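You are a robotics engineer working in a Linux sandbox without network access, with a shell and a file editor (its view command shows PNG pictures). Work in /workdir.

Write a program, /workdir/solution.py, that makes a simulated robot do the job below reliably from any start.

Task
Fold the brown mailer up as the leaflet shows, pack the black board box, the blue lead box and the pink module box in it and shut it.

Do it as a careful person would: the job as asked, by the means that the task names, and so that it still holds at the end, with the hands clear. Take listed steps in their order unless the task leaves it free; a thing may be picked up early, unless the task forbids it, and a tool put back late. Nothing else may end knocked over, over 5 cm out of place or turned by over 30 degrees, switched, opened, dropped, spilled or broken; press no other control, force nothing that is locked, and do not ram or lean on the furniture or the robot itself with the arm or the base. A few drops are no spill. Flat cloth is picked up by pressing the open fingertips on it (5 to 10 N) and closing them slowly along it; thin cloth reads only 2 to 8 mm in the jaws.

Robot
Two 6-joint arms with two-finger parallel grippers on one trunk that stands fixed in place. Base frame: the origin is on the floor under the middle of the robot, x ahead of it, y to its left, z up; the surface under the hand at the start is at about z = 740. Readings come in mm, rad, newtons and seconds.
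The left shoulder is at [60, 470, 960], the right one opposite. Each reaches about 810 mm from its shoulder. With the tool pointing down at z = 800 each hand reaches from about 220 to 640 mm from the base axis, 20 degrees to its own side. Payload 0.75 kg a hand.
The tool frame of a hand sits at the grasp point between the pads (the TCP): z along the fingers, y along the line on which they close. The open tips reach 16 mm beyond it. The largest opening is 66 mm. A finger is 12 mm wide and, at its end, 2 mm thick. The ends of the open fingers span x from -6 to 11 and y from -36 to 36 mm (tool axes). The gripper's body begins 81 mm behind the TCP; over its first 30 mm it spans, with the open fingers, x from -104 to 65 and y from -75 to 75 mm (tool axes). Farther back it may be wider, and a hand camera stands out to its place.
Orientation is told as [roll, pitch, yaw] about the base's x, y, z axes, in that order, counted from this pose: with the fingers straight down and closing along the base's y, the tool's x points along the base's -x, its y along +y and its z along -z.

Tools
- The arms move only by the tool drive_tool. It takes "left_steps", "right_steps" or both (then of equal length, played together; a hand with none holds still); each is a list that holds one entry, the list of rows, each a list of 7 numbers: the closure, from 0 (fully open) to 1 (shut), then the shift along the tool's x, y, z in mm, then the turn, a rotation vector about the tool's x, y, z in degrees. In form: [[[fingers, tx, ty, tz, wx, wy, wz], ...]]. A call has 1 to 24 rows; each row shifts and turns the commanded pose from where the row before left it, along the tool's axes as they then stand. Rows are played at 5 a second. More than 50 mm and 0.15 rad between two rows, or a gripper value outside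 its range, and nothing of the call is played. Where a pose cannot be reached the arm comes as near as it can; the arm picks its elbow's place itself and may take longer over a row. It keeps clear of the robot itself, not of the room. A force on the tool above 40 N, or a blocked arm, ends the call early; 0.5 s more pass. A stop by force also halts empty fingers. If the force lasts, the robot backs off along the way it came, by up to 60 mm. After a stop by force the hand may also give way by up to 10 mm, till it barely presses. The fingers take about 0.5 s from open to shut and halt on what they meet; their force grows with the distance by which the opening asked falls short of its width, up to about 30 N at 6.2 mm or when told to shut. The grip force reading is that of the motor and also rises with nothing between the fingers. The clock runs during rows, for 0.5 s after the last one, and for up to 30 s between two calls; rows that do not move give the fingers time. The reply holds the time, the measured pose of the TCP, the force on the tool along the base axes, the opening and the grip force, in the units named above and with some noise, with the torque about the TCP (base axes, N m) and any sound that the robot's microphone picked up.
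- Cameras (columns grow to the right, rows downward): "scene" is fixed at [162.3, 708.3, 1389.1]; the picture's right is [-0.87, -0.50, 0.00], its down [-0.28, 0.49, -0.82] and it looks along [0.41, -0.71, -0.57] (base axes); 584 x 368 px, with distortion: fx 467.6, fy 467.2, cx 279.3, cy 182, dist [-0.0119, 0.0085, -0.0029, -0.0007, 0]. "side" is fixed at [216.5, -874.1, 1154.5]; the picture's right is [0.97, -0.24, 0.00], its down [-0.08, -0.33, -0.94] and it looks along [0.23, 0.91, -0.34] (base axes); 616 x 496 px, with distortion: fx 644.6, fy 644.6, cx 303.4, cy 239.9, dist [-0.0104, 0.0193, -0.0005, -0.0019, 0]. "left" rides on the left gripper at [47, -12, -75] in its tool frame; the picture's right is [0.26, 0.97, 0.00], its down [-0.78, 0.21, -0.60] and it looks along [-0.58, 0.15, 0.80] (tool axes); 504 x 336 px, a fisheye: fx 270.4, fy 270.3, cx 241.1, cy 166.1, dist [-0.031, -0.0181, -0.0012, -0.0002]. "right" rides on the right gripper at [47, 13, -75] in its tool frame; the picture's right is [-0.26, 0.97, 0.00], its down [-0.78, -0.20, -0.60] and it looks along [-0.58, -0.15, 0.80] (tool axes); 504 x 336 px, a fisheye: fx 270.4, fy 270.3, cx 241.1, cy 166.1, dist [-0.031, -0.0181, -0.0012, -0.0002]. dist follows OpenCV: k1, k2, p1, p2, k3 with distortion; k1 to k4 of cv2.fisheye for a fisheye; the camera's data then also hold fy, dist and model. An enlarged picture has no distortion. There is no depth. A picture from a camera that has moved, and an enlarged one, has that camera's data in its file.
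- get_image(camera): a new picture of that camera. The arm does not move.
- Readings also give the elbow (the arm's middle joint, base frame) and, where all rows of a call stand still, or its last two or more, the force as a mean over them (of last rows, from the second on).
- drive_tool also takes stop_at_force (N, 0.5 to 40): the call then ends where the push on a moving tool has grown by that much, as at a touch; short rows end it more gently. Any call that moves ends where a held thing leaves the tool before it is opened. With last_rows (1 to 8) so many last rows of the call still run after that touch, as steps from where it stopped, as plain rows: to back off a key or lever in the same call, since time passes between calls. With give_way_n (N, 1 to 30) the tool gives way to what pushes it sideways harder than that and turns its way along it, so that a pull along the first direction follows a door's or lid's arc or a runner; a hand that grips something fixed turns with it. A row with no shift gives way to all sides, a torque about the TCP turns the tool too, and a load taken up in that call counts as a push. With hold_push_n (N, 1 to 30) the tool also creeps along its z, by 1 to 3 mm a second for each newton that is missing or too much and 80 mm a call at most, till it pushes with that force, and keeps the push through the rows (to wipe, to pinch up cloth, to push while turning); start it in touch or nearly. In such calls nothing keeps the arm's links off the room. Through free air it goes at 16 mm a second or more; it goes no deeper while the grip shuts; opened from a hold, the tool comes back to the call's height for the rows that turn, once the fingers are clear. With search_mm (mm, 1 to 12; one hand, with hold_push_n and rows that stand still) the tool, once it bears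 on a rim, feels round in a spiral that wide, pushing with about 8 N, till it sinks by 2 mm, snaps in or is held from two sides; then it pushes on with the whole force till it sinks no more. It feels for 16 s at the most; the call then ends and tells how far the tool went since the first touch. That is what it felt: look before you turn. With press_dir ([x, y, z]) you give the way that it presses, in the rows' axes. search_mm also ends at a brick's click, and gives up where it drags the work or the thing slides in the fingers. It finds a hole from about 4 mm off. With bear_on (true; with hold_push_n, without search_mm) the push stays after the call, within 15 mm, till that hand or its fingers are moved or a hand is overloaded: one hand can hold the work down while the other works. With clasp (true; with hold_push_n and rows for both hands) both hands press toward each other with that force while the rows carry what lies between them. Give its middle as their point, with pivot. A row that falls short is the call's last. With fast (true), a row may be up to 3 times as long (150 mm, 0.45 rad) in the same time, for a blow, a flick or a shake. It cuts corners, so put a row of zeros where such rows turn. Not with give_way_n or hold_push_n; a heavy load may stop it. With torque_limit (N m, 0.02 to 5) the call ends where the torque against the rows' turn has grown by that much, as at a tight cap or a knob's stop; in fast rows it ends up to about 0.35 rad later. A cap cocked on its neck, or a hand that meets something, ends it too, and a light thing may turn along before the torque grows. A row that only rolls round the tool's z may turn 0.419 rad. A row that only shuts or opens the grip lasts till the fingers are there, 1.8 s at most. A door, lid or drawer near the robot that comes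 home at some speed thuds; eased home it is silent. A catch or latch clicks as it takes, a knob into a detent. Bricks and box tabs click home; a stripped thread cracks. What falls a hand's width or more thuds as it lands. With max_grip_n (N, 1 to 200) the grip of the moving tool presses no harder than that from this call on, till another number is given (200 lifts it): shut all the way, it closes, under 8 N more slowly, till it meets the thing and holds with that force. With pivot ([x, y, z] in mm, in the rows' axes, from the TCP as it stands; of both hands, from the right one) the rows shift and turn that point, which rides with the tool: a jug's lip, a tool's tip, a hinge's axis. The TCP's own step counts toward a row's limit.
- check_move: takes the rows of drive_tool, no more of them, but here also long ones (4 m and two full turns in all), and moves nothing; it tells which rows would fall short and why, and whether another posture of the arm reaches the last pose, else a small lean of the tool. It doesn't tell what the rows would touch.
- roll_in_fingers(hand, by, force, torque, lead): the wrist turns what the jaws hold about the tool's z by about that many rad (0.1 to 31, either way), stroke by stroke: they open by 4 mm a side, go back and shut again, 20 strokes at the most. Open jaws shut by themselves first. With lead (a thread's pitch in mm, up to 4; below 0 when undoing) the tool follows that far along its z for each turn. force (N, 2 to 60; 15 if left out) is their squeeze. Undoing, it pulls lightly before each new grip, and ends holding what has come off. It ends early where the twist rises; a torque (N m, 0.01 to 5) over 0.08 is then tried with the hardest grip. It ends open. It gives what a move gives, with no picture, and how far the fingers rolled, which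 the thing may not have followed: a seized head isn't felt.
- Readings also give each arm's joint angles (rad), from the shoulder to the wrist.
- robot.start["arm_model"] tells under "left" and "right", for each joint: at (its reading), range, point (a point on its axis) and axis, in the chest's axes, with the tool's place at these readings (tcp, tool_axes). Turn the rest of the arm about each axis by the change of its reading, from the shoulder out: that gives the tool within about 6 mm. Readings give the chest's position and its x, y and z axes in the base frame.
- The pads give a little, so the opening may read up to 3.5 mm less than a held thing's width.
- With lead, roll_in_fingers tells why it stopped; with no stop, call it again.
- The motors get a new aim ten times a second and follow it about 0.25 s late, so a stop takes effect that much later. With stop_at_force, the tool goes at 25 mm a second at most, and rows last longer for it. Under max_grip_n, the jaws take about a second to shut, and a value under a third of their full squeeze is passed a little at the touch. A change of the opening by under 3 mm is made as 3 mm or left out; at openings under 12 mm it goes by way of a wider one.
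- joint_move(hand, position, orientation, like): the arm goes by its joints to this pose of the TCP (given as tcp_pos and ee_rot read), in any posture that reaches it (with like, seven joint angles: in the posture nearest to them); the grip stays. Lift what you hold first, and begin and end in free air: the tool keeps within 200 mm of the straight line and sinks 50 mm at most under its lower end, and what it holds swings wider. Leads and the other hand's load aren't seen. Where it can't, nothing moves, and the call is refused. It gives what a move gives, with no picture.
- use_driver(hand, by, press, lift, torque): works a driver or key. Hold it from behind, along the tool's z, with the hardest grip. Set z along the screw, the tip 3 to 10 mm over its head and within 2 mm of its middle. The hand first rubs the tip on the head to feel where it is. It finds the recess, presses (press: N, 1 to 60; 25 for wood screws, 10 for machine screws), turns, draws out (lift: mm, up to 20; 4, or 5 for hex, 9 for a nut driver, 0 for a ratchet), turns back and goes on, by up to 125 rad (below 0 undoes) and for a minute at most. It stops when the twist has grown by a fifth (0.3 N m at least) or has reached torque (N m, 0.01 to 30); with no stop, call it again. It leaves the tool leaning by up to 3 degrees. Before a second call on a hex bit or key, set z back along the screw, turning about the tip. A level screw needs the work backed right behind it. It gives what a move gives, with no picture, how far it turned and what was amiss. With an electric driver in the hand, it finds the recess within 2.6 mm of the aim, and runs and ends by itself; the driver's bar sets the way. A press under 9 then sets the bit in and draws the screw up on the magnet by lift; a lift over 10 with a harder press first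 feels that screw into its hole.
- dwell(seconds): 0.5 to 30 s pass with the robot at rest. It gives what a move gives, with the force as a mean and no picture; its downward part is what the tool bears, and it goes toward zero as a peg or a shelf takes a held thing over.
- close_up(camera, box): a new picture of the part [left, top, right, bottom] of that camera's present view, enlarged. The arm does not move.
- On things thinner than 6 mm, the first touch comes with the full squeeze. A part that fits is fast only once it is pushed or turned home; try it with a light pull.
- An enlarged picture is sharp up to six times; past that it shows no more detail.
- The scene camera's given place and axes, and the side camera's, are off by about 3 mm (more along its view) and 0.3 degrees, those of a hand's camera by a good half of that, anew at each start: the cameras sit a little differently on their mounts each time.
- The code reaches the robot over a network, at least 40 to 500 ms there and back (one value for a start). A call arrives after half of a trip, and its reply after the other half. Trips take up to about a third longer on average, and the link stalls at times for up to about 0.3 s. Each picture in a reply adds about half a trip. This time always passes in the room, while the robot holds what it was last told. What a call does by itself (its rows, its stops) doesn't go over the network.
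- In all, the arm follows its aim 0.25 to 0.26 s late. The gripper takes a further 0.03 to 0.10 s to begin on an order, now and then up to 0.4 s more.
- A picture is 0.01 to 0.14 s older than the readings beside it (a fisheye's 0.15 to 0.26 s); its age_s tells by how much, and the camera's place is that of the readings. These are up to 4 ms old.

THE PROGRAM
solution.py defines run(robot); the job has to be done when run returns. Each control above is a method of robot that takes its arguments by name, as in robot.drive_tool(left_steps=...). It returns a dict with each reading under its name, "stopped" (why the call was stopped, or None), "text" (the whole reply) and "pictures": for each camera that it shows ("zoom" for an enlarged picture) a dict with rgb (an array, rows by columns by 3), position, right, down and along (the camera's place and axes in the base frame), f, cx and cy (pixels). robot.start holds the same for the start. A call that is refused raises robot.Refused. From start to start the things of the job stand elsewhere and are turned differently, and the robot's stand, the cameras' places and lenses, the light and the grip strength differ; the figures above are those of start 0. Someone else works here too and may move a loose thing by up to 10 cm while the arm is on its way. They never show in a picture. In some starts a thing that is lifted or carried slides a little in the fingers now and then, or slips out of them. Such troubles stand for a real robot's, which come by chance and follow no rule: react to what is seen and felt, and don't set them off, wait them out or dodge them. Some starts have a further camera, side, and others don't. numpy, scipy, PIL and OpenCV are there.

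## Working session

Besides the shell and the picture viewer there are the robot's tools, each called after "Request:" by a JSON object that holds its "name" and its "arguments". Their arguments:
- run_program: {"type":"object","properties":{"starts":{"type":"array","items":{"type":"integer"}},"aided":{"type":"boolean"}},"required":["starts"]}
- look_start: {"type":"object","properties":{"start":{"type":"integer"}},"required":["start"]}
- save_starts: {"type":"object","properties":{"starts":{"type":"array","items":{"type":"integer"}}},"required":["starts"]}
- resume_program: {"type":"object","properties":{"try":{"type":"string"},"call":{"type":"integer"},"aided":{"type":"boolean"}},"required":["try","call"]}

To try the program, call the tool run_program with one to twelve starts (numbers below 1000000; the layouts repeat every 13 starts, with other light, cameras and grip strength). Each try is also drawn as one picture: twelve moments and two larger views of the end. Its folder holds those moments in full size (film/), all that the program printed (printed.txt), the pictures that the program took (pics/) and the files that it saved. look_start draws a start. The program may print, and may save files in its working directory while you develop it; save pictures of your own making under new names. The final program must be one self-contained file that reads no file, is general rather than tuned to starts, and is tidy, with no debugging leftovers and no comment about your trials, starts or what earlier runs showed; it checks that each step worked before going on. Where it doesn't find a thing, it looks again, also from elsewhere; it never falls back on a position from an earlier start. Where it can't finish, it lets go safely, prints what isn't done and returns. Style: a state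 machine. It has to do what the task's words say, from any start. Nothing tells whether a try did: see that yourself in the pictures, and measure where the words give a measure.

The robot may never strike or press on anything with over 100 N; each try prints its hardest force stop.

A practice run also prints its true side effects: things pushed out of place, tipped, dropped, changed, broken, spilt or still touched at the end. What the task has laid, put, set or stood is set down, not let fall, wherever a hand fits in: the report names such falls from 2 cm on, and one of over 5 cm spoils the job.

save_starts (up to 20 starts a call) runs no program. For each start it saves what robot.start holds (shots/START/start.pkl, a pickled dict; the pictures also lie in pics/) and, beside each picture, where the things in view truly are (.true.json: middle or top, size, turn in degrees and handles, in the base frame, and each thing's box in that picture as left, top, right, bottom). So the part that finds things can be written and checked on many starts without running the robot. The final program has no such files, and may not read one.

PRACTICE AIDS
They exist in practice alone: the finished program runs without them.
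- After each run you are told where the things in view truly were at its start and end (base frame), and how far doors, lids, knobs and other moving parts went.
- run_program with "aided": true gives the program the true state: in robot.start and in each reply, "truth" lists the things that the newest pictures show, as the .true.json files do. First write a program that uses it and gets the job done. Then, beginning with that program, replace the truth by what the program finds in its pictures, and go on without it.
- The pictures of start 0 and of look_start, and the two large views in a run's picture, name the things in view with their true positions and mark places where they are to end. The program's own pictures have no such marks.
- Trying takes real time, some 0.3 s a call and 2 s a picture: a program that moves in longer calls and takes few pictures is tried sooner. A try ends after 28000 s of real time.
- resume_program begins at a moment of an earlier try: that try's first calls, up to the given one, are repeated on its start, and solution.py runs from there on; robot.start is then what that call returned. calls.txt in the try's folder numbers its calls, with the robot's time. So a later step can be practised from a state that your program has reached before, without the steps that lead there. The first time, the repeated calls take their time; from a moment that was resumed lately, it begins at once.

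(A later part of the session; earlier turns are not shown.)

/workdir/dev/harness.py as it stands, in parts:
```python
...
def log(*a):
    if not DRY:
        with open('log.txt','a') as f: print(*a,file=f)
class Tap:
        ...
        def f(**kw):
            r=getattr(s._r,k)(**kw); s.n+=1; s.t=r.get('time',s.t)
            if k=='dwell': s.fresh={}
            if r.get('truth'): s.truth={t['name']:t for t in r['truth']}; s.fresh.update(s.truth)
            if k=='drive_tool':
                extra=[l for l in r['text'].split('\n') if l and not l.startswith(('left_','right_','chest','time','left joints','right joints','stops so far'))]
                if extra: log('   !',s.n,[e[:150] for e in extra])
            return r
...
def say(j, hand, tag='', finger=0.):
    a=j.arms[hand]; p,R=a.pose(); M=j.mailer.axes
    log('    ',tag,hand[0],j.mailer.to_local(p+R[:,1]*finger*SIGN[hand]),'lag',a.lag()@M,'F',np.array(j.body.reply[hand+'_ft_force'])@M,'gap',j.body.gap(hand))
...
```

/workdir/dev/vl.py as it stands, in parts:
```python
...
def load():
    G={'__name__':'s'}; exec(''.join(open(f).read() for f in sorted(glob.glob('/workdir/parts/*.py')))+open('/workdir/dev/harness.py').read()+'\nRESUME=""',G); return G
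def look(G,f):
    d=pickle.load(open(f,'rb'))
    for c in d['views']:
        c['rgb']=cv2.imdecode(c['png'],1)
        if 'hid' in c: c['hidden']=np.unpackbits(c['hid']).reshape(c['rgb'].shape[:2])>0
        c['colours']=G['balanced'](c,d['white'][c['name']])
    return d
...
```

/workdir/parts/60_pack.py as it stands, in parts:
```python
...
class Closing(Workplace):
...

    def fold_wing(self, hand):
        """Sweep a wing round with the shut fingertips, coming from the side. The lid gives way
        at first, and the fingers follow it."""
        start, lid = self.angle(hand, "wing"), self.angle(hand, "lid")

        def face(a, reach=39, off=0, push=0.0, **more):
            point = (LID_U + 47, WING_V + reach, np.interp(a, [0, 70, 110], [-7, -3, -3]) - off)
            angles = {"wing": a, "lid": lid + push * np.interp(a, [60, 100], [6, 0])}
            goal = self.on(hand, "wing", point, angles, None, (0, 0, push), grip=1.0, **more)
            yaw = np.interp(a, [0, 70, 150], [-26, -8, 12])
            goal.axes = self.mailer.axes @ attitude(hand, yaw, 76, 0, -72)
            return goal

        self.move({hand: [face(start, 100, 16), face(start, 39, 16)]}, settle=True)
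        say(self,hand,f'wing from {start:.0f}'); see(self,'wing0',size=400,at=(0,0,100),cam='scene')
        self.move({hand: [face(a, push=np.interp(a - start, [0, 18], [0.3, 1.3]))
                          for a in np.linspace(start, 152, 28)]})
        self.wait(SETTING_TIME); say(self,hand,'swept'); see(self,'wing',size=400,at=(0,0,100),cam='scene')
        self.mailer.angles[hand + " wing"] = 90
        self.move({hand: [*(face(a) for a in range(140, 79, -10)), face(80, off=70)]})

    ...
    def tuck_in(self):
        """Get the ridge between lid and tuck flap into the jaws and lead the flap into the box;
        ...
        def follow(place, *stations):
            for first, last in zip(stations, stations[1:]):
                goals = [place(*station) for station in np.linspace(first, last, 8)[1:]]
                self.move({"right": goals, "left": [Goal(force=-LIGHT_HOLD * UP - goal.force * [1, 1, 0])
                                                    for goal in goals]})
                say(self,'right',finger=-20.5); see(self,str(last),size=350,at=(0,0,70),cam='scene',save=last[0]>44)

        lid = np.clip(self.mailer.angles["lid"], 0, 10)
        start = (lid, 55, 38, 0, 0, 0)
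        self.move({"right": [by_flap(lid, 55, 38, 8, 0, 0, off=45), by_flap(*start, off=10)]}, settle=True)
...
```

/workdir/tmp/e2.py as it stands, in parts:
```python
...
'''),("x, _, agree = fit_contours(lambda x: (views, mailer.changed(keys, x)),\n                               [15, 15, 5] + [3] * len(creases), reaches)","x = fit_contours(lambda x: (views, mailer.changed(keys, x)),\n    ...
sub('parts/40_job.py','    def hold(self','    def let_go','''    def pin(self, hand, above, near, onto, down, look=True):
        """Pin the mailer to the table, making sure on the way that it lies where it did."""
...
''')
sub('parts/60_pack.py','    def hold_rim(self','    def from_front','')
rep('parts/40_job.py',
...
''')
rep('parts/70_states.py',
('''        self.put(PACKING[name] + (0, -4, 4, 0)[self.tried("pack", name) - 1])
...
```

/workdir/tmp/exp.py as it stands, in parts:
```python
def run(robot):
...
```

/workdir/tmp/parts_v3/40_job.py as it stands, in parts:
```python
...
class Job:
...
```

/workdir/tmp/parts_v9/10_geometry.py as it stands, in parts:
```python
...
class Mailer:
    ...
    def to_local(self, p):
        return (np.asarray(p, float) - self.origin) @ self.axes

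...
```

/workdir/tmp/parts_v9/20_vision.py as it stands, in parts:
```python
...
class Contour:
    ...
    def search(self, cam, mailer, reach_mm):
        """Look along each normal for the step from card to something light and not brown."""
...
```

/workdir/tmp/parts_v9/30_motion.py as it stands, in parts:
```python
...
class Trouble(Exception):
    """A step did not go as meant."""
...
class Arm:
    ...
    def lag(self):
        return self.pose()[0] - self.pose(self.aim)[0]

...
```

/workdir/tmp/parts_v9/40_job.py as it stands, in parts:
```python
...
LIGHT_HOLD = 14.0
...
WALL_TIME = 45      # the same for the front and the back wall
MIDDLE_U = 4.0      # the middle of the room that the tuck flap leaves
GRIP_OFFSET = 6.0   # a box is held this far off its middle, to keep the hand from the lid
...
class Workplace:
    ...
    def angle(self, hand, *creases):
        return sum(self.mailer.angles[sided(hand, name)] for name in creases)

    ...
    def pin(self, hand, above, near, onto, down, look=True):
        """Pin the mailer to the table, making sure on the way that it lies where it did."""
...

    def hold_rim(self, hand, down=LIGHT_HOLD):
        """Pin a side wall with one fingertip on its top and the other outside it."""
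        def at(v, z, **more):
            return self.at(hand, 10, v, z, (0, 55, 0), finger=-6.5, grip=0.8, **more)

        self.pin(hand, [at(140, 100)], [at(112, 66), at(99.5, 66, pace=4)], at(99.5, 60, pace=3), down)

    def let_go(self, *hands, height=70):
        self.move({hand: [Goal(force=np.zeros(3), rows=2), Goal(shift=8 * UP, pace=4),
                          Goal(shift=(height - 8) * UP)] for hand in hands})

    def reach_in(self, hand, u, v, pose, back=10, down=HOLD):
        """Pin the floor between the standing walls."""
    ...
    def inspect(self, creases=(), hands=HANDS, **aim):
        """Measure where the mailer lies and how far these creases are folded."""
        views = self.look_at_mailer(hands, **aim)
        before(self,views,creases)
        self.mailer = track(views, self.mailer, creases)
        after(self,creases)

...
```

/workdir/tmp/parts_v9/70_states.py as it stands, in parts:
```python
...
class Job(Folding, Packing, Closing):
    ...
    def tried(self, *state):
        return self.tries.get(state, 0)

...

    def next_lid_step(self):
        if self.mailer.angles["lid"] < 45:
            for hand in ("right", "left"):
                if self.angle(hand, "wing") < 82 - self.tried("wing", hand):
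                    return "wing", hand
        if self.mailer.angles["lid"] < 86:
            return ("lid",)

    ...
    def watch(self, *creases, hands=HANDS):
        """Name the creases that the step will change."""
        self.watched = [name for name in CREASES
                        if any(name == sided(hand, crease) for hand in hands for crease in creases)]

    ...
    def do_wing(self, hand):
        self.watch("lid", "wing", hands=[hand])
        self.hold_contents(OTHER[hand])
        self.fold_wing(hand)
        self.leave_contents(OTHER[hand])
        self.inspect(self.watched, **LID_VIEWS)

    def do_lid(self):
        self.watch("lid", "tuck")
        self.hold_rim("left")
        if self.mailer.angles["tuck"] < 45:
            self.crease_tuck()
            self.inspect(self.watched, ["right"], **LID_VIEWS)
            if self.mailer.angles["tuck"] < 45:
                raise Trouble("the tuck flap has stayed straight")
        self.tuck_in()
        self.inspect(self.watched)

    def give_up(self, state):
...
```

Request:
{"name": "resume_program", "arguments": {"try": "096_start113", "call": 877, "aided": true}}

```text
start 113: the program ran to its end; ended at 1968 s after 297 calls; force stops 0; side effects: none; picture: runs/097_start113/film.png
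truly, at the start (base frame, mm): brown mailer middle [344.0, -70.0, 741.0], turned -77.0 degrees; black board box middle [659.0, -226.0, 749.0], turned -8.0 degrees; brown mailer inside top [348.0, -69.0, 743.0], turned -77.0 degrees; blue lead box middle [543.0, 303.0, 750.0], turned -94.0 degrees; pink module box middle [414.0, -323.0, 757.0], turned 179.0 degrees; brown mailer right outer wall middle [373.0, -199.0, 741.0], turned to -0.0 degrees (shut 90.0, open 0.0); brown mailer right wall top middle [380.0, -231.0, 741.0], turned to 0.0 degrees (shut 90.0, open 0.0); brown mailer right inner wall middle [387.0, -262.0, 741.0], turned to 0.0 degrees (shut 90.0, open 0.0); brown mailer left wall top middle [308.0, 91.0, 741.0], turned to 0.0 degrees (shut 90.0, open 0.0); brown mailer left inner wall middle [301.0, 122.0, 741.0], turned to 0.0 degrees (shut 90.0, open 0.0); brown mailer right front ear middle [289.0, -210.0, 741.0], turned to -0.0 degrees (shut 90.0, open 0.0); brown mailer left outer wall middle [315.0, 60.0, 741.0], turned to -0.0 degrees (shut 90.0, open 0.0); brown mailer left back ear middle [399.0, 71.0, 741.0], turned to 0.0 degrees (shut 90.0, open 0.0); brown mailer right back ear middle [453.0, -173.0, 741.0], turned to 0.0 degrees (shut 90.0, open 0.0); brown mailer left front ear middle [235.0, 34.0, 741.0], turned to -0.0 degrees (shut 90.0, open 0.0); brown mailer front wall middle [261.0, -88.0, 741.0], turned to 0.0 degrees (shut 90.0, open 0.0)
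truly, at the end (base frame, mm): brown mailer middle [421.0, -83.0, 741.0], turned -89.0 degrees; black board box middle [426.0, -145.0, 752.0], turned 3.0 degrees; brown mailer inside top [425.0, -83.0, 743.0], turned -89.0 degrees; blue lead box middle [425.0, -22.0, 753.0], turned 179.0 degrees; pink module box middle [427.0, -79.0, 760.0], turned 3.0 degrees; brown mailer right lid wing middle [459.0, -174.0, 856.0], turned to 90.8 degrees (shut 90.0, open 0.0); brown mailer left lid wing middle [456.0, 8.0, 856.0], turned to 93.2 degrees (shut 90.0, open 0.0); brown mailer right wall top middle [423.0, -183.0, 799.0], turned to 92.5 degrees (shut 90.0, open 0.0); brown mailer tuck flap middle [480.0, -82.0, 935.0], turned to 0.1 degrees (shut 90.0, open 0.0); brown mailer left wall top middle [419.0, 17.0, 799.0], turned to 93.7 degrees (shut 90.0, open 0.0); brown mailer left front ear middle [387.0, 16.0, 769.0], turned to 89.5 degrees (shut 90.0, open 0.0); brown mailer right outer wall middle [423.0, -187.0, 771.0], turned to 89.5 degrees (shut 90.0, open 0.0); brown mailer right inner wall middle [423.0, -180.0, 771.0], turned to 86.8 degrees (shut 90.0, open 0.0); brown mailer left outer wall middle [419.0, 20.0, 771.0], turned to 89.5 degrees (shut 90.0, open 0.0); brown mailer lid middle [479.0, -82.0, 854.0], turned to -0.7 degrees (shut 90.0, open 0.0); brown mailer left inner wall middle [419.0, 13.0, 771.0], turned to 85.6 degrees (shut 90.0, open 0.0)
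truly, parts that move: brown mailer right outer wall turns from 90 (shut) to 0 (open) degrees: -0 at the start, -0.1 to 90.5 on the way, 89.5 at the end; brown mailer right wall top turns from 90 (shut) to 0 (open) degrees: 0 at the start, -0.2 to 98.7 on the way, 92.5 at the end; brown mailer right inner wall turns from 90 (shut) to 0 (open) degrees: 0 at the start, -0.1 to 104.5 on the way, 86.8 at the end; brown mailer left wall top turns from 90 (shut) to 0 (open) degrees: 0 at the start, -0.3 to 99.2 on the way, 93.7 at the end; brown mailer left inner wall turns from 90 (shut) to 0 (open) degrees: 0 at the start, -0.3 to 110.5 on the way, 85.6 at the end; brown mailer right front ear turns from 90 (shut) to 0 (open) degrees: -0 at the start, -68.9 to 152.3 on the way, 89.5 at the end; brown mailer left outer wall turns from 90 (shut) to 0 (open) degrees: -0 at the start, -1.3 to 90.5 on the way, 89.5 at the end; brown mailer left back ear turns from 90 (shut) to 0 (open) degrees: 0 at the start, -68.3 to 151.7 on the way, 89.5 at the end
```

```bash
cd /workdir && grep "^R \|^LOOK" runs/097_start113/log.txt | cut -c1-110 | awk '/^R/{printf "%s", $0} /^LOOK/{print " |",$3,$4,$5,$7,$8}'
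```

```text
R A 0 0 [-0.5 -2.8 -0.3] [-1.7  0.9 -2.7] 21 16.9 ([410.0, -12.0, 752.0], 6) | 415 -21 0.8 5.1 -4.8
R A -3 0 [0.5 1.  0.9] [0.5 2.1 0.9] 22 18.0 ([410.0, -18.0, 743.0], 1) | 415 -23 0.8 5.3 -4.0
R A -6 0 [-0.2 -0.5  0.7] [-2.9  3.2 -4.1] 22 17.8 ([410.0, -23.0, 756.0], 8) | 417 -30 0.4 4.7 -4.3
R A -9 0 [ 1.2 -0.4  1.2] [1.7 3.2 0.2] 22 17.8 ([412.0, -34.0, 745.0], 2) | 417 -41 0.4 5.1 -5.1
R A 3 0 [ 0.9 -0.1  0.5] [ 0.7  1.9 -0.1] 21 18.3 ([412.0, -36.0, 743.0], 1) | 417 -41 0.4 5.0 -4.8
R A 5 0 [ 0.7  1.1 -0.8] [ 0.4  4.3 -1.9] 24 17.8 ([412.0, -36.0, 743.0], 1) | 418 -43 0.2 4.7 -5.1
R B 0 0 [-0.8 -0.8  1.6] [-0.1  1.7  0.6] 23 13.9 ([413.0, -40.0, 744.0], 1) | 418 -46 0.2 5.1 -4.4
R B -3 0 [0.8 0.1 1.6] [-0.5  3.7 -0.2] 22 13.4 ([413.0, -47.0, 743.0], 1) | 419 -53 0.2 4.8 -4.7
R B -6 0 [-0.1 -0.9  0.3] [0.3 0.3 0.5] 22 13.6 ([415.0, -57.0, 743.0], 1) | 419 -63 0.4 5.4 -4.5
R B -9 0 [-0.2 -0.9  0.9] [-0.6  0.4 -0.3] 24 14.5 ([415.0, -70.0, 742.0], 0) | 420 -77 0.6 4.6 -5.2
R B 3 0 [ 3.7 -0.3  1.8] [3.1 3.  0.5] 24 13.6 ([415.0, -72.0, 742.0], 1) | 420 -78 0.5 5.0 -5.1
R B 5 0 [-2.1 -1.6  1.5] [-1.6  0.6  0.5] 23 13.6 ([415.0, -73.0, 742.0], 0) | 421 -79 0.4 5.1 -4.5
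R C 0 0 [ 3.  -1.5  8.6] [2.3 0.9 7. ] 28 2.9 ([417.0, -76.0, 742.0], 0) | 422 -82 0.3 5.1 -4.9
R C -3 0 [ 4.  -1.5  7.6] [4.3 1.8 7.4] 27 2.9 ([419.0, -81.0, 744.0], 1) | 424 -87 0.0 5.0 -4.7
R C -6 0 [ 1.7 -3.5  8.7] [ 1.5 -1.7  8.2] 26 4.0 ([420.0, -82.0, 744.0], 1) | 423 -85 0.5 4.2 -4.9
R C -9 0 [ 1.9 -1.7  8.5] [ 1.2 -1.5  8.1] 27 3.5 ([419.0, -80.0, 741.0], 0) | 424 -86 1.1 3.9 -5.3
R C 3 0 [1.9 0.  0.6] [ 1.3  2.3 -0.3] 21 14.3 ([420.0, -81.0, 745.0], 2) | 424 -86 1.0 4.1 -4.8
R C 5 0 [ 0.5  1.  -0.1] [ 1.2  4.2 -1.3] 22 13.4 ([420.0, -81.0, 744.0], 1) | 426 -89 1.0 4.6 -5.5
```

```bash
cd /workdir && python3 - <<'E'
p='parts/40_job.py'; s=open(p).read()
a=s[s.index('    def hold_rim('):s.index('    def let_go(')]
b='''    def hold_rim(self, hand, down=LIGHT_HOLD):
        """Pin a side wall with one fingertip on its top and the other outside it. The gap
        between them is too narrow for the wall to wedge in."""
        def at(v, z, **more):
            return self.at(hand, 10, v, z, (0, 55, 0), finger=-4.6, grip=0.86, **more)

        self.pin(hand, [at(140, 100)], [at(112, 66), at(99.5, 66, pace=4)], at(99.5, 60, pace=3), down)
        say(self,hand,'rim')
        if self.arms[hand].lag()[2] < -8:
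            raise Trouble("the fingertip has missed the top of the wall")

'''
open(p,'w').write(s.replace(a,b))
E
cat > tmp/cen.py <<'E'
import sys,glob,re; sys.path.insert(0,'/workdir/dev')
from vl import *
G=load(); G['DRY']=True
from multiprocessing import Pool
def one(run):
    L=open(run+'/log.txt').read().split('\n')
    ms=[i for i,l in enumerate(L) if l.startswith('MARK pack_pink1')]
    if not ms: return
    n=int(L[ms[0]].split()[2]); it=[l for l in L[ms[0]:] if l.startswith('  items')]
    if not it: return
    d={k:float(x.split()[1]) for k,x in re.findall(r'(black|blue|pink) \[([^\]]*)\]',it[0])}
    if len(d)<3: return
    fs=[f for f in sorted(glob.glob(run+'/look*.pk')) if int(f[-7:-3])>n]
    lk=look(G,fs[0])
    if lk['tag']!='GLANCE': return
    m=G['Mailer'].__new__(G['Mailer']); vars(m).update(lk['mailer'])
    v=[c for c in lk['views'] if c['name']=='right']
    for c in v: G['add_evidence'](c)
    r=G['refined'](v,m,[],[8,5,3]); o=m.to_local(r.origin)
    s=m
    for steps in (np.arange(-9,10,1.5),): s=G['scan'](v,s,{'y':1},steps)
    b=[G['find_in_tray'](v,m,k) for k in('black','blue')]
    return run[-12:],(d['black']-25+d['blue']+23)/2,d['pink'],o[1],o[0],s.y-m.y,*[m.to_local(i.centre)[1] if i else np.nan for i in b]
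with Pool(6) as p: R=[r for r in p.map(one,sorted(glob.glob('/workdir/runs/0[6-9]*_start*'))) if r] if 0 else [r for r in p.map(one,[f[:-8] for f in sorted(glob.glob('/workdir/runs/0[6-9]*_start*/log.txt'))]) if r]
for r in R: print(r[0],np.array(r[1:]))
X=np.array([r[1:6] for r in R]); print(X.mean(0),X.std(0)); print(np.corrcoef(X.T)[0].round(2)*100, (X[:,0]+X[:,2]).std(),(X[:,0]+X[:,4]).std())
E
python3 tmp/cen.py 2>&1 | tail -32
```

```text
/070_start18 [ -0.5   4.   -0.5  -1.1   0.  -37.5  42. ]
/070_start22 [  1.8   2.8   0.    2.8   0.  -37.5  42.5]
/070_start23 [ -0.1   2.8  -0.8   0.6   0.  -34.   39. ]
/071_start18 [ -2.6   1.9  -0.6  -1.1  -1.5 -38.5  40.5]
/074_start25 [  0.2   4.8  -2.    0.3  -1.5 -38.5  39. ]
/074_start26 [  0.1   4.1   0.8   1.7   1.5 -37.   43.5]
/074_start28 [  0.3   3.9  -0.1   1.6   0.  -35.   41.5]
/078_start33 [  0.4   3.9  -0.1  -0.9   1.5 -38.5  39.5]
/078_start34 [  5.6   6.9  -0.7  -1.8   0.  -37.5  40. ]
/078_start40 [  1.8   2.7  -1.6  -2.   -1.5 -37.   39.5]
/078_start42 [ -0.4   2.8  -0.3   1.7   0.  -39.5  42.5]
/078_start43 [  0.4  -0.2   0.4   4.    0.  -38.3  40. ]
/078_start44 [  1.2   2.8  -0.4  -0.7   0.  -37.   41. ]
080_start106 [ -0.2   4.1  -0.8   3.1   0.  -39.   39.5]
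090_start111 [ -0.2   0.8   0.4  -1.3   1.5 -41.6  41.5]
090_start112 [  3.6   5.6  -0.4  -2.5   1.5 -38.   38.5]
096_start113 [ -1.2   1.8   0.3   3.6   0.  -40.   40.5]
096_start125 [  2.1   3.7  -1.5  -1.8   0.  -39.5  40.5]
[ 0.7  3.3 -0.4  0.3  0.1] [1.8 1.6 0.7 2.  0.9]
[100.  61. -21. -40.  19.] 1.7854327215964998 2.1686244715868703
```

```bash
cd /workdir && python3 - <<'E'
p='parts/60_pack.py'; s=open(p).read()
s=s.replace("np.linspace(start, 152, 28)","np.linspace(start, WING_BEND, 28)"); open(p,'w').write(s)
p='parts/40_job.py'; s=open(p).read()
s=s.replace("MIDDLE_U = 4.0 ","WING_BEND = 152     # degrees from which a wing springs back to square\nMIDDLE_U = 4.0 "); open(p,'w').write(s)
E
grep -h "^LOOK" runs/0[6-9]*/log.txt | grep -o "[LR]W=[0-9]*([0-9]*)" | sort | awk -F'[=()]' '{printf "%s%s/%s ", substr($1,1,1),$2,$3}'; echo
cat > tmp/w_exp.py <<'E'
WING_BEND=137
def _n(self):
    for hand in ("right","left"):
        if not self.tried("wing",hand): return "wing",hand
    if self.mailer.angles["lid"]<86: return ("lid",)
Job.next_lid_step=_n
E
python3 dev/mk.py 096_start125 wing_right1 < tmp/w_exp.py
```

```text
L0/0 L0/0 L0/0 L0/0 L0/0 L0/0 L0/0 L0/0 L0/0 L0/0 L0/0 L1/0 L1/0 L1/0 L20/21 L30/30 L32/33 L35/34 L73/74 L87/89 L89/89 L89/90 L90/89 L90/90 L90/91 L91/91 L91/91 L91/92 L92/90 L92/91 L92/91 L92/92 L93/90 L93/92 L93/92 L94/91 L94/92 L94/94 L95/92 L95/92 L95/93 L95/94 L95/94 L96/94 L97/94 R12/11 R13/12 R31/31 R33/35 R34/34 R34/34 R34/34 R34/34 R34/35 R34/35 R34/35 R34/35 R34/35 R35/35 R35/36 R35/36 R35/36 R36/36 R36/36 R36/37 R36/37 R36/38 R37/37 R37/37 R37/38 R37/38 R37/38 R37/39 R38/38 R38/38 R45/46 R47/48 R73/74 R88/92 R89/89 R89/90 R89/90 R90/90 R90/90 R90/91 R91/91 R91/91 R91/93 R92/91 R92/91 R92/91 R93/91 R93/91 R93/91 R93/92 R93/92 R93/92 R95/92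 R95/93 R95/94 R96/95 R97/94 R97/96 
096_start125 call 788
```

Request:
{"name": "resume_program", "arguments": {"try": "096_start125", "call": 788, "aided": true}}

```text
start 125: the program ran to its end; ended at 2067 s after 258 calls; force stops 0; side effects: none; picture: runs/098_start125/film.png
truly, at the start (base frame, mm): brown mailer middle [357.0, -28.0, 741.0], turned -60.0 degrees; black board box middle [362.0, -307.0, 749.0], turned -28.0 degrees; brown mailer inside top [360.0, -26.0, 743.0], turned -60.0 degrees; blue lead box middle [461.0, 249.0, 750.0], turned -11.0 degrees; pink module box middle [526.0, -339.0, 757.0], turned 49.0 degrees; brown mailer left back ear middle [366.0, 122.0, 741.0], turned to 0.0 degrees (shut 90.0, open 0.0); brown mailer left outer wall middle [290.0, 86.0, 741.0], turned to -0.0 degrees (shut 90.0, open 0.0); brown mailer left wall top middle [273.0, 114.0, 741.0], turned to 0.0 degrees (shut 90.0, open 0.0); brown mailer right inner wall middle [456.0, -198.0, 741.0], turned to 0.0 degrees (shut 90.0, open 0.0); brown mailer left inner wall middle [257.0, 142.0, 741.0], turned to 0.0 degrees (shut 90.0, open 0.0); brown mailer left lid wing middle [446.0, 156.0, 741.0], turned to 0.0 degrees (shut 90.0, open 0.0); brown mailer back wall middle [431.0, 15.0, 741.0], turned to -0.0 degrees (shut 90.0, open 0.0); brown mailer right wall top middle [440.0, -170.0, 741.0], turned to 0.0 degrees (shut 90.0, open 0.0); brown mailer left front ear middle [221.0, 37.0, 741.0], turned to -0.0 degrees (shut 90.0, open 0.0); brown mailer right front ear middle [347.0, -178.0, 741.0], turned to -0.0 degrees (shut 90.0, open 0.0); brown mailer lid middle [503.0, 58.0, 741.0], turned to -0.0 degrees (shut 90.0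, open 0.0)
truly, at the end (base frame, mm): brown mailer middle [388.0, -108.0, 741.0], turned -139.0 degrees; black board box middle [356.0, -156.0, 752.0], turned -47.0 degrees; brown mailer inside top [391.0, -111.0, 743.0], turned -139.0 degrees; blue lead box middle [442.0, -79.0, 753.0], turned -55.0 degrees; pink module box middle [400.0, -114.0, 760.0], turned 136.0 degrees; brown mailer right lid wing middle [333.0, -189.0, 850.0], turned to 83.1 degrees (shut 90.0, open 0.0); brown mailer left lid wing middle [477.0, -65.0, 850.0], turned to 79.8 degrees (shut 90.0, open 0.0); brown mailer right wall top middle [312.0, -174.0, 799.0], turned to 92.4 degrees (shut 90.0, open 0.0); brown mailer left wall top middle [464.0, -43.0, 799.0], turned to 93.4 degrees (shut 90.0, open 0.0); brown mailer left front ear middle [443.0, -19.0, 769.0], turned to 89.5 degrees (shut 90.0, open 0.0); brown mailer right front ear middle [292.0, -150.0, 769.0], turned to 89.5 degrees (shut 90.0, open 0.0); brown mailer left outer wall middle [467.0, -41.0, 771.0], turned to 89.5 degrees (shut 90.0, open 0.0); brown mailer right outer wall middle [310.0, -176.0, 771.0], turned to 89.5 degrees (shut 90.0, open 0.0); brown mailer left inner wall middle [461.0, -45.0, 771.0], turned to 85.9 degrees (shut 90.0, open 0.0); brown mailer right inner wall middle [315.0, -171.0, 771.0], turned to 86.9 degrees (shut 90.0, open 0.0); brown mailer right back ear middle [333.0, -198.0, 769.0], turned to 89.5 degrees (shut 90.0, open 0.0)
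truly, parts that move: brown mailer left back ear turns from 90 (shut) to 0 (open) degrees: 0 at the start, -75.5 to 147.8 on the way, 89.5 at the end; brown mailer left outer wall turns from 90 (shut) to 0 (open) degrees: -0 at the start, -0.6 to 90.5 on the way, 89.5 at the end; brown mailer left wall top turns from 90 (shut) to 0 (open) degrees: 0 at the start, -0.8 to 99.2 on the way, 93.4 at the end; brown mailer right inner wall turns from 90 (shut) to 0 (open) degrees: 0 at the start, -0.1 to 110.3 on the way, 86.9 at the end; brown mailer left inner wall turns from 90 (shut) to 0 (open) degrees: 0 at the start, -0.3 to 110.7 on the way, 85.9 at the end; brown mailer left lid wing turns from 90 (shut) to 0 (open) degrees: 0 at the start, 0 to 136.4 on the way, 79.8 at the end; brown mailer back wall turns from 90 (shut) to 0 (open) degrees: -0 at the start, -0.1 to 161.3 on the way, 89.7 at the end; brown mailer right wall top turns from 90 (shut) to 0 (open) degrees: 0 at the start, -0.2 to 98.9 on the way, 92.4 at the end
trouble: the mailer lies out of reach
trouble: the mailer lies out of reach
trouble: the mailer lies out of reach
trouble: the mailer lies out of reach
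trouble: the mailer lies out of reach
trouble: the mailer lies out of reach
trouble: the mailer lies out of reach
trouble: the place [496. -24. 840.] is out of reach
Not done: the step centre (398, -20) failed. The mailer is not shut yet.
recover2 recover3 recover4 recover5 recover6 recover7 recover8 .. centre_39811
```

```bash
cd /workdir && grep "^MARK\|^LOOK\|rim\|TROUB\|items\|  T " runs/098_start125/log.txt | cut -c1-140
```

```text
MARK wing_right1 788 t=0
LOOK 821 409 -17 2.6 err -5.3 1.9 -0.4 lid=-4(-2) RW=83(83) | LFE=90 LI=87 RI=87
  items black [  9.4 -50.6  12. ] 4 t0 blue [ 8.  56.7 13. ] -3 t0 pink [ 5.3  5.7 20. ] 6 t0
MARK wing_left1 821 t=1651
LOOK 854 410 -16 2.6 err -4.8 2.0 -0.4 lid=-4(-2) LW=81(81) | LFE=90 LI=87 RI=87
  items black [  9.4 -50.6  12. ] 4 t0 blue [ 8.  56.7 13. ] -3 t0 pink [ 6.3  5.7 20. ] 7 t0
MARK lid1 854 t=1725
     rim l [  9.3 107.1  55.1] lag [-0.7  4.9 -1.1] F [ 0.9 -1.9 17.9] gap 11.4
LOOK 888 414 -19 3.0 err -4.7 0.8 0.0 lid=1(2) tuck=55(56) | LFE=90
  items black [ 10.4 -50.6  12. ] 4 t0 blue [ 8.  56.7 13. ] -3 t0 pink [ 6.3  5.7 20. ] 7 t0
LOOK 910 384 -108 -49.3 err -4.3 0.3 -0.3 lid=11(12) tuck=59(58) | LI=86 LR=93 RI=87
  items black [ 15.2 -55.6  12. ] 2 t0 blue [13.5 59.8 13. ] -6 t0 pink [12.4  5.1 20. ] 5 t0
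MARK centre_3983 910 t=1855
TROUBLE the mailer lies out of reach ['do_centre', 'slide', 'press_points']
MARK recover1 910 t=1855
LOOK 926 384 -108 -49.2 err -4.3 0.1 -0.2 | LFE=90 LI=86 LR=93 RI=87
  items black [ 15.2 -55.6  12. ] 2 t0 blue [13.5 59.8 13. ] -6 t0 pink [12.4  5.1 20. ] 5 t0
MARK centre_3984 926 t=1886
TROUBLE the mailer lies out of reach ['do_centre', 'slide', 'press_points']
MARK recover2 926 t=1886
LOOK 942 384 -108 -49.2 err -4.3 0.0 -0.2 | LFE=90 LI=86 LR=93 RI=87
  items black [ 15.2 -55.6  12. ] 2 t0 blue [13.5 59.8 13. ] -6 t0 pink [12.4  5.1 20. ] 5 t0
MARK centre_3985 942 t=1909
TROUBLE the mailer lies out of reach ['do_centre', 'slide', 'press_points']
MARK recover3 942 t=1909
LOOK 958 384 -108 -49.3 err -4.4 0.2 -0.3 | LFE=90 LI=86 LR=93 RI=87
  items black [ 15.2 -55.6  12. ] 2 t0 blue [13.5 59.8 13. ] -6 t0 pink [12.4  5.1 20. ] 5 t0
MARK centre_3986 958 t=1933
TROUBLE the mailer lies out of reach ['do_centre', 'slide', 'press_points']
MARK recover4 958 t=1933
LOOK 974 384 -108 -49.3 err -4.3 0.1 -0.3 | LFE=90 LI=86 LR=93 RI=87
  items black [ 15.2 -55.6  12. ] 2 t0 blue [13.5 59.8 13. ] -6 t0 pink [12.4  5.1 20. ] 5 t0
MARK centre_3987 974 t=1956
TROUBLE the mailer lies out of reach ['do_centre', 'slide', 'press_points']
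MARK recover5 974 t=1956
LOOK 990 384 -108 -49.3 err -4.3 0.2 -0.3 | LFE=90 LI=86 LR=93 RI=87
  items black [ 15.2 -55.6  12. ] 2 t0 blue [13.5 59.8 13. ] -6 t0 pink [12.4  5.1 20. ] 5 t0
MARK centre_3988 990 t=1980
TROUBLE the mailer lies out of reach ['do_centre', 'slide', 'press_points']
MARK recover6 990 t=1980
LOOK 1006 384 -108 -49.2 err -4.4 -0.0 -0.2 | LFE=90 LI=86 LR=93 RI=87
  items black [ 15.2 -55.6  12. ] 2 t0 blue [13.5 59.8 13. ] -6 t0 pink [12.4  5.1 20. ] 5 t0
MARK centre_3989 1006 t=2003
TROUBLE the mailer lies out of reach ['do_centre', 'slide', 'press_points']
MARK recover7 1006 t=2003
LOOK 1022 384 -108 -49.2 err -4.3 0.0 -0.2 | LFE=90 LI=86 LR=93 RI=87
  items black [ 15.2 -55.6  12. ] 2 t0 blue [13.5 59.8 13. ] -6 t0 pink [12.4  5.1 20. ] 5 t0
MARK centre_39810 1022 t=2027
TROUBLE the place [496. -24. 840.] is out of reach ['do_centre', 'slide', 'hold_rim', 'pin', 'move', 'plan', 'leg']
MARK recover8 1022 t=2027
LOOK 1038 384 -108 -49.2 err -4.3 0.0 -0.2 | LFE=90 LI=86 LR=93 RI=87
  items black [ 15.2 -55.6  12. ] 2 t0 blue [13.5 59.8 13. ] -6 t0 pink [12.4  5.1 20. ] 5 t0
MARK centre_39811 1038 t=2050
```

```bash
cd /workdir && sed -n '/LOOK 888/,/LOOK 910/p' runs/098_start125/log.txt | cut -c1-150; echo; sed -n '/MARK lid1/,$p' runs/090_start112/log.txt | grep "^      r\|tuck" | cut -c1-150; ls runs/098_start125/film
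```

```text
LOOK 888 414 -19 3.0 err -4.7 0.8 0.0 lid=1(2) tuck=55(56) | LFE=90
  items black [ 10.4 -50.6  12. ] 4 t0 blue [ 8.  56.7 13. ] -3 t0 pink [ 6.3  5.7 20. ] 7 t0
      r [ -0.3 -10.4 168.8] lag [ 1.7 -0.4 -3.1] F [4.7 3.6 2.7] gap 41.0
      r [-20.1 -10.5 137.4] lag [ 0.6 -0.4 -7.4] F [-2.7  0.4  6. ] gap 41.1
      r [-17.7 -12.1 115.5] lag [ 9.2 -2.1 -1.1] F [1.8 2.  9. ] gap 41.7
      r [-19.1 -13.4  99. ] lag [18.5 -3.9 10.7] F [4.6 3.5 8.1] gap 42.4
   ! 897 ['stopped in row 7 (right hand): the held thing left the tool; the commanded pose is now the measured one']
      r [-35.1 -15.9  61.8] lag [ 8.5 -6.3  3.5] F [2.9 2.6 0.5] gap 41.2
      r [-57.7 -12.6  82.6] lag [ 3.5 -2.6  1.5] F [-1.6 -4.4  4. ] gap 56.6
      r [-49.9  -9.2  85.7] lag [16.5  0.9 23.9] F [-1.2 -2.7 22.2] gap 60.1
LOOK 910 384 -108 -49.3 err -4.3 0.3 -0.3 lid=11(12) tuck=59(58) | LI=86 LR=93 RI=87

     tuck r [ 28.6 -40.6 166.1] lag [ 6.8 -0.5 -0.9] F [-2.6 -2.8  2.5] gap 2.2
LOOK 885 415 -12 4.1 err -4.3 0.6 0.1 lid=-1(1) tuck=56(57) | LFE=90 LI=94 LR=86
      r [  3.1 -10.5 171.5] lag [ 4.3 -0.5 -0.8] F [5.5 3.4 3.1] gap 41.0
      r [-15.4 -10.3 142.2] lag [ 4.5 -0.1 -3. ] F [0.  0.5 6.3] gap 41.2
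      r [-20.1 -11.3 111.4] lag [ 6.3 -1.2 -6. ] F [1.5 1.  5.5] gap 37.1
      r [-31.5 -11.3  88.7] lag [ 6.  -1.4 -0.7] F [0.3 2.4 3.1] gap 40.3
      r [-34.3 -11.5  56.9] lag [ 9.  -1.6 -1.9] F [2.8 2.4 4.1] gap 34.2
      r [-51.7 -12.1  79.7] lag [ 9.1 -2.2 -1.9] F [ 0.4 -1.5  2.2] gap 56.3
      r [-56.2 -13.6  63.3] lag [ 9.9 -3.5  0.3] F [-5.5 -4.9 13.7] gap 58.3
LOOK 906 414 -13 2.3 err -4.4 1.7 0.3 lid=93(92) tuck=84(88) | LFE=90 LI=94 LR=86 RBE=90 RFE=90
00_0s.png
01_56s.png
02_105s.png
03_171s.png
04_273s.png
05_473s.png
06_745s.png
07_920s.png
08_1138s.png
09_1414s.png
10_1741s.png
11_2067s.png
```

```bash
cd /workdir && python3 - <<'E'
import glob,re,numpy as np
np.set_printoptions(precision=1,suppress=True,linewidth=200)
rows=[]
for f in sorted(glob.glob('runs/0[6-9]*/log.txt')):
    L=open(f).read().split('\n'); cur=[]
    for l in L:
        if l.startswith('      r ['): cur.append([np.array(x.split(),float) for x in re.findall(r'\[([^\]]*)\]',l)])
        if l.startswith(('LOOK','TROUBLE')) and cur:
            lid=re.search(r'lid=(\S+)',l)
            if len(cur)==7: 
                a=np.array(cur); print(f[5:17],'z',a[:,1,2].round().astype(int),'u',a[:,1,0].round().astype(int),'Fz',a[:5,2,2].round().astype(int),lid and lid[1])
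            cur=[]
E
```

```text
061_start1/l z [-2 -5 -4 -3 -3 -3  0] u [ 0 -2 -2 -1  2  4  5] Fz [2 7 7 4 5] 96(92)
061_start4/l z [ -6  -8 -10  -9  -1  -7   1] u [-2 -4 -9 -6 -2  0  2] Fz [ 4  6  7  2 12] 94(92)
064_start16/ z [-3 -6 -8 -5 -4 -5  0] u [ 3  1 -4 -1  2  6  4] Fz [4 6 6 3 6] 93(92)
064_start19/ z [-2 -4 -6 -2 -3 -4  0] u [0 1 1 2 2 5 6] Fz [3 6 6 2 4] 93(92)
065_start12/ z [ 1 -2 -4 -1 -2  2 -1] u [-2 -2 -7 -4 -2  3  2] Fz [2 6 6 2 6] 94(92)
070_start18/ z [-1 -4 -3 -2  0  0  0] u [-1  0  1  1  3  5  5] Fz [3 5 7 2 6] 94(92)
070_start22/ z [ 0 -3 -3  0 -2 -1  2] u [ 2  0 -1  0  2  6  5] Fz [2 5 7 3 5] 93(92)
070_start23/ z [-3 -3 -4 -2 -3 -2 -1] u [0 0 0 0 2 5 6] Fz [2 4 6 2 3] 95(92)
070_start24/ z [-1 -5 -4 -2 -3 -3 -1] u [3 2 2 2 4 7 6] Fz [2 5 6 3 7] 94(92)
071_start18/ z [ 1 -4  0 -1 -1  2  0] u [ 0 -2  0 -1  2  6  3] Fz [2 5 6 3 5] 94(92)
074_start25/ z [-1 -3 -6 -2  0  0  0] u [ 0 -1 -4 -2  2  6  5] Fz [2 5 4 2 5] 93(92)
074_start28/ z [-2 -5 -4 -2 -3 -3  1] u [2 1 3 2 3 6 5] Fz [3 4 7 2 5] 93(92)
077_start26/ z [-2 -6 -5 -3 -4 -3  0] u [ 1 -2 -3 -2  0  4  4] Fz [3 6 7 2 6] 95(92)
078_start33/ z [-4 -7 -5 -3 -4 -4 -1] u [ 1  0 -1  0  1  4  5] Fz [3 6 7 4 6] 94(92)
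078_start34/ z [-4 -9 -9 -4 -5 -7  0] u [-3 -4 -5  0  1  3  4] Fz [2 5 6 1 6] 92(92)
078_start40/ z [ -5  -8 -10  -4  -6  -5  -2] u [-1 -1 -1  3  3  7  7] Fz [3 6 5 2 6] 94(92)
078_start42/ z [-4 -6 -7 -5 -4 -5  0] u [-1  0  2  3  4  6  7] Fz [2 5 5 2 4] 92(92)
078_start43/ z [-4 -7 -7 -5 -4 -4  1] u [ 0 -1 -1  1  3  5  2] Fz [2 6 6 2 5] 95(92)
078_start44/ z [-2 -4 -2  0 -4 -1  1] u [1 1 2 2 2 7 6] Fz [3 5 6 2 5] 93(92)
080_start106 z [ -4 -10  -9  -7   0  -2   1] u [-3 -4 -7 -6 -2  1  2] Fz [ 2  5  6  2 -1] 92(92)
090_start111 z [-2 -4 -5 -2 -3 -3 -1] u [-2  0 -2 -2  0  3  2] Fz [4 6 5 3 5] 95(92)
090_start112 z [-1 -3 -6 -1 -2 -2  0] u [ 4  4  6  6  9  9 10] Fz [3 6 6 3 4] 93(92)
098_start125 z [-3 -7 -1 11  4  2 24] u [ 2  1  9 18  8  4 16] Fz [3 6 9 8 0] 11(12)
```

```bash
cd /workdir && python3 - <<'E'
def rep(p,*pairs):
    s=open(p).read()
    for a,b in pairs:
        assert s.count(a)==1,(a,s.count(a)); s=s.replace(a,b)
    open(p,'w').write(s)
rep('parts/60_pack.py',("def fold_wing(self, hand):","def fold_wing(self, hand, bend):"),("np.linspace(start, WING_BEND, 28)","np.linspace(start, bend, 28)"),
("""cam='scene',save=last[0]>44)
""","""cam='scene',save=last[0]>44)
                if self.arms["right"].lag()[2] > 7:
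                    raise Trouble("the lid is held up")
"""))
rep('parts/70_states.py',("""                if self.angle(hand, "wing") < 82 - self.tried("wing", hand):
""","""                if self.angle(hand, "wing") < 87 + self.tried("lid") - self.tried("wing", hand):
"""),("""    def next_lid_step(self):
""","""    def next_lid_step(self):
        \"\"\"A wing that stands short of square would land on the side wall.\"\"\"
"""),
("self.fold_wing(hand)","self.fold_wing(hand, WING_BEND + 4 * (self.tried(\"wing\", hand) - 1))"),
("""        self.tuck_in()
        self.inspect(self.watched)
""","""        self.watch("lid", "tuck", "wing")
        self.tuck_in()
        self.inspect(["lid", "tuck"])
"""))
E
cat > tmp/w_exp.py <<'E'
_fw=Job.fold_wing
def fw(self,hand,bend): _fw(self,hand,bend-15*(self.tried("wing",hand)==1))
Job.fold_wing=fw
_o=Job.next_lid_step
def _n(self):
    if self.tried("lid"): return _o(self)
    for hand in ("right","left"):
        if not self.tried("wing",hand): return "wing",hand
    return ("lid",)
Job.next_lid_step=_n
E
echo "" | python3 dev/mk.py; python3 dev/dry.py -b -l 8 | grep "FAIL\|dry ok\|lim\|DONE" | grep -v jump | head;  python3 dev/mk.py 096_start125 wing_right1 < tmp/w_exp.py
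```

```text
ALL DONE
dry ok
096_start125 call 788
```

Request:
{"name": "resume_program", "arguments": {"try": "096_start125", "call": 788, "aided": true}}

```text
start 125: the program ran to its end; ended at 2163 s after 331 calls; force stops 0; side effects: none; picture: runs/099_start125/film.png
truly, at the start (base frame, mm): brown mailer middle [357.0, -28.0, 741.0], turned -60.0 degrees; black board box middle [362.0, -307.0, 749.0], turned -28.0 degrees; brown mailer inside top [360.0, -26.0, 743.0], turned -60.0 degrees; blue lead box middle [461.0, 249.0, 750.0], turned -11.0 degrees; pink module box middle [526.0, -339.0, 757.0], turned 49.0 degrees; brown mailer left back ear middle [366.0, 122.0, 741.0], turned to 0.0 degrees (shut 90.0, open 0.0); brown mailer left outer wall middle [290.0, 86.0, 741.0], turned to -0.0 degrees (shut 90.0, open 0.0); brown mailer left wall top middle [273.0, 114.0, 741.0], turned to 0.0 degrees (shut 90.0, open 0.0); brown mailer right inner wall middle [456.0, -198.0, 741.0], turned to 0.0 degrees (shut 90.0, open 0.0); brown mailer left inner wall middle [257.0, 142.0, 741.0], turned to 0.0 degrees (shut 90.0, open 0.0); brown mailer left lid wing middle [446.0, 156.0, 741.0], turned to 0.0 degrees (shut 90.0, open 0.0); brown mailer back wall middle [431.0, 15.0, 741.0], turned to -0.0 degrees (shut 90.0, open 0.0); brown mailer right wall top middle [440.0, -170.0, 741.0], turned to 0.0 degrees (shut 90.0, open 0.0); brown mailer left front ear middle [221.0, 37.0, 741.0], turned to -0.0 degrees (shut 90.0, open 0.0); brown mailer right front ear middle [347.0, -178.0, 741.0], turned to -0.0 degrees (shut 90.0, open 0.0); brown mailer lid middle [503.0, 58.0, 741.0], turned to -0.0 degrees (shut 90.0, open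 0.0)
truly, at the end (base frame, mm): brown mailer middle [427.0, -24.0, 741.0], turned -88.0 degrees; blue lead box middle [433.0, 38.0, 753.0], turned -1.0 degrees; pink module box middle [433.0, -16.0, 760.0], turned -172.0 degrees; brown mailer right wall top middle [430.0, -124.0, 799.0], turned to 92.3 degrees (shut 90.0, open 0.0); brown mailer left wall top middle [424.0, 76.0, 799.0], turned to 90.7 degrees (shut 90.0, open 0.0); brown mailer right lid wing middle [430.0, -113.0, 776.0], turned to 96.9 degrees (shut 90.0, open 0.0); brown mailer right outer wall middle [430.0, -127.0, 771.0], turned to 89.5 degrees (shut 90.0, open 0.0); brown mailer right inner wall middle [429.0, -120.0, 771.0], turned to 87.0 degrees (shut 90.0, open 0.0); brown mailer left lid wing middle [425.0, 67.0, 776.0], turned to 92.4 degrees (shut 90.0, open 0.0); brown mailer left outer wall middle [424.0, 80.0, 771.0], turned to 89.5 degrees (shut 90.0, open 0.0); brown mailer left inner wall middle [424.0, 73.0, 771.0], turned to 88.6 degrees (shut 90.0, open 0.0); brown mailer lid middle [427.0, -24.0, 797.0], turned to 91.5 degrees (shut 90.0, open 0.0); brown mailer front wall middle [370.0, -25.0, 770.0], turned to 89.4 degrees (shut 90.0, open 0.0); brown mailer tuck flap middle [373.0, -25.0, 769.0], turned to 88.0 degrees (shut 90.0, open 0.0); brown mailer back wall middle [483.0, -22.0, 771.0], turned to 90.9 degrees (shut 90.0, open 0.0); mailer leaflet middle [746.0, 14.0, 873.0], turned -90.0 degrees
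truly, parts that move: brown mailer left back ear turns from 90 (shut) to 0 (open) degrees: 0 at the start, 0 to 90 on the way, 89.5 at the end; brown mailer left outer wall turns from 90 (shut) to 0 (open) degrees: -0 at the start, -0 to 90.4 on the way, 89.5 at the end; brown mailer left wall top turns from 90 (shut) to 0 (open) degrees: 0 at the start, 0 to 92.7 on the way, 90.7 at the end; brown mailer right inner wall turns from 90 (shut) to 0 (open) degrees: 0 at the start, 0 to 87 on the way, 87 at the end; brown mailer left inner wall turns from 90 (shut) to 0 (open) degrees: 0 at the start, 0 to 88.6 on the way, 88.6 at the end; brown mailer left lid wing turns from 90 (shut) to 0 (open) degrees: 0 at the start, 0 to 155 on the way, 92.4 at the end; brown mailer back wall turns from 90 (shut) to 0 (open) degrees: -0 at the start, -0 to 91.3 on the way, 90.9 at the end; brown mailer right wall top turns from 90 (shut) to 0 (open) degrees: 0 at the start, 0 to 93.9 on the way, 92.3 at the end
trouble: the fingertip has missed the top of the wall
ALL DONE
wing_right2 wing_left2 lid2 .. lid2
```

```bash
cd /workdir && grep "^MARK\|^LOOK\|rim\|TROUB\|^      r" runs/099_start125/log.txt | cut -c1-140
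```

```text
MARK wing_right1 788 t=0
LOOK 821 410 -18 2.6 err -5.0 1.5 -0.4 lid=-4(-2) RW=85(84) | LFE=90 LI=87 RI=87
MARK wing_left1 821 t=1651
LOOK 854 413 -16 2.5 err -5.0 1.4 -0.5 lid=-4(-1) LW=80(81) | LFE=90 LI=87 RI=87
MARK lid1 854 t=1728
     rim l [  0.2 117.4  32.1] lag [ -9.8  15.3 -24.1] F [ 1.1 -0.4  1. ] gap 9.0
TROUBLE the fingertip has missed the top of the wall ['do_lid', 'hold_rim']
MARK recover1 868 t=1746
LOOK 884 415 -24 2.5 err -4.8 1.5 -0.5 lid=-4(-1) tuck=2(0) | LFE=90 RI=87
MARK wing_right2 884 t=1766
LOOK 917 416 -23 2.4 err -5.1 1.6 -0.6 lid=-4(-2) RW=100(98) | LFE=90 RI=87
MARK wing_left2 917 t=1844
LOOK 950 419 -20 2.3 err -5.2 1.8 0.3 lid=-4(-2) LW=93(93) | LFE=90 RI=87
MARK centre_3983 950 t=1917
     rim l [ 10.3 103.3  56.8] lag [0.3 1.2 0.6] F [-0.9  0.  11.4] gap 10.7
     rim r [  13.6 -104.5   55.6] lag [ 3.6 -2.4 -0.6] F [-3.1 -2.7 16.5] gap 11.3
LOOK 988 420 -19 1.8 err -4.7 1.2 -0.2 | LFE=90 RI=87
MARK centre_3984 988 t=1958
     rim l [  9.5 103.9  57.6] lag [-0.5  1.8  1.3] F [-1.1 -0.5 10.9] gap 10.9
     rim r [  14.1 -104.4   56.3] lag [ 4.1 -2.2  0.1] F [-1.6 -2.2 16. ] gap 10.4
LOOK 1026 419 -19 1.9 err -5.1 1.4 -0.1 | LFE=90 RI=87
MARK centre_3985 1026 t=1997
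     rim l [ 11.  103.3  57.9] lag [1.  1.1 1.7] F [-1.1  0.1 11. ] gap 10.9
     rim r [  13.2 -104.3   55.5] lag [ 3.2 -2.1 -0.7] F [-4.3 -4.1 15.6] gap 11.7
LOOK 1064 417 -19 1.2 err -4.9 1.6 0.2 | LFE=90 RI=87
MARK lid2 1064 t=2038
     rim l [ 10.2 108.6  55.1] lag [ 0.2  6.5 -1.1] F [-0.1 -0.7 20.7] gap 12.7
LOOK 1098 419 -21 1.5 err -5.0 0.7 -0.5 lid=0(2) tuck=56(57) | LFE=90 RI=87
      r [  1.8 -11.3 168.9] lag [ 3.8 -1.3 -3.1] F [2.3 1.3 3.2] gap 40.8
      r [-19.5 -11.5 137.3] lag [ 1.2 -1.4 -7.3] F [-0.6 -1.3  5.8] gap 41.1
      r [-23.  -10.6 112.5] lag [ 4.  -0.6 -4.3] F [-0.9  0.1  7.8] gap 41.7
      r [-34.3 -11.7  83.9] lag [ 3.6 -1.9 -4.9] F [1.6 3.9 2.3] gap 41.6
      r [-36.3 -11.9  54.3] lag [ 7.2 -2.2 -3.9] F [0.1 2.6 5.2] gap 41.7
      r [-53.3 -14.4  73.5] lag [ 7.9 -4.6 -7.5] F [-1.9 -3.   1.8] gap 55.8
      r [-55.4 -14.3  63.9] lag [10.9 -4.4  1.4] F [-6.8 -6.1 16.7] gap 60.1
LOOK 1119 422 -22 1.5 err -4.7 1.6 -0.5 lid=93(92) tuck=85(88) | RW=97
```

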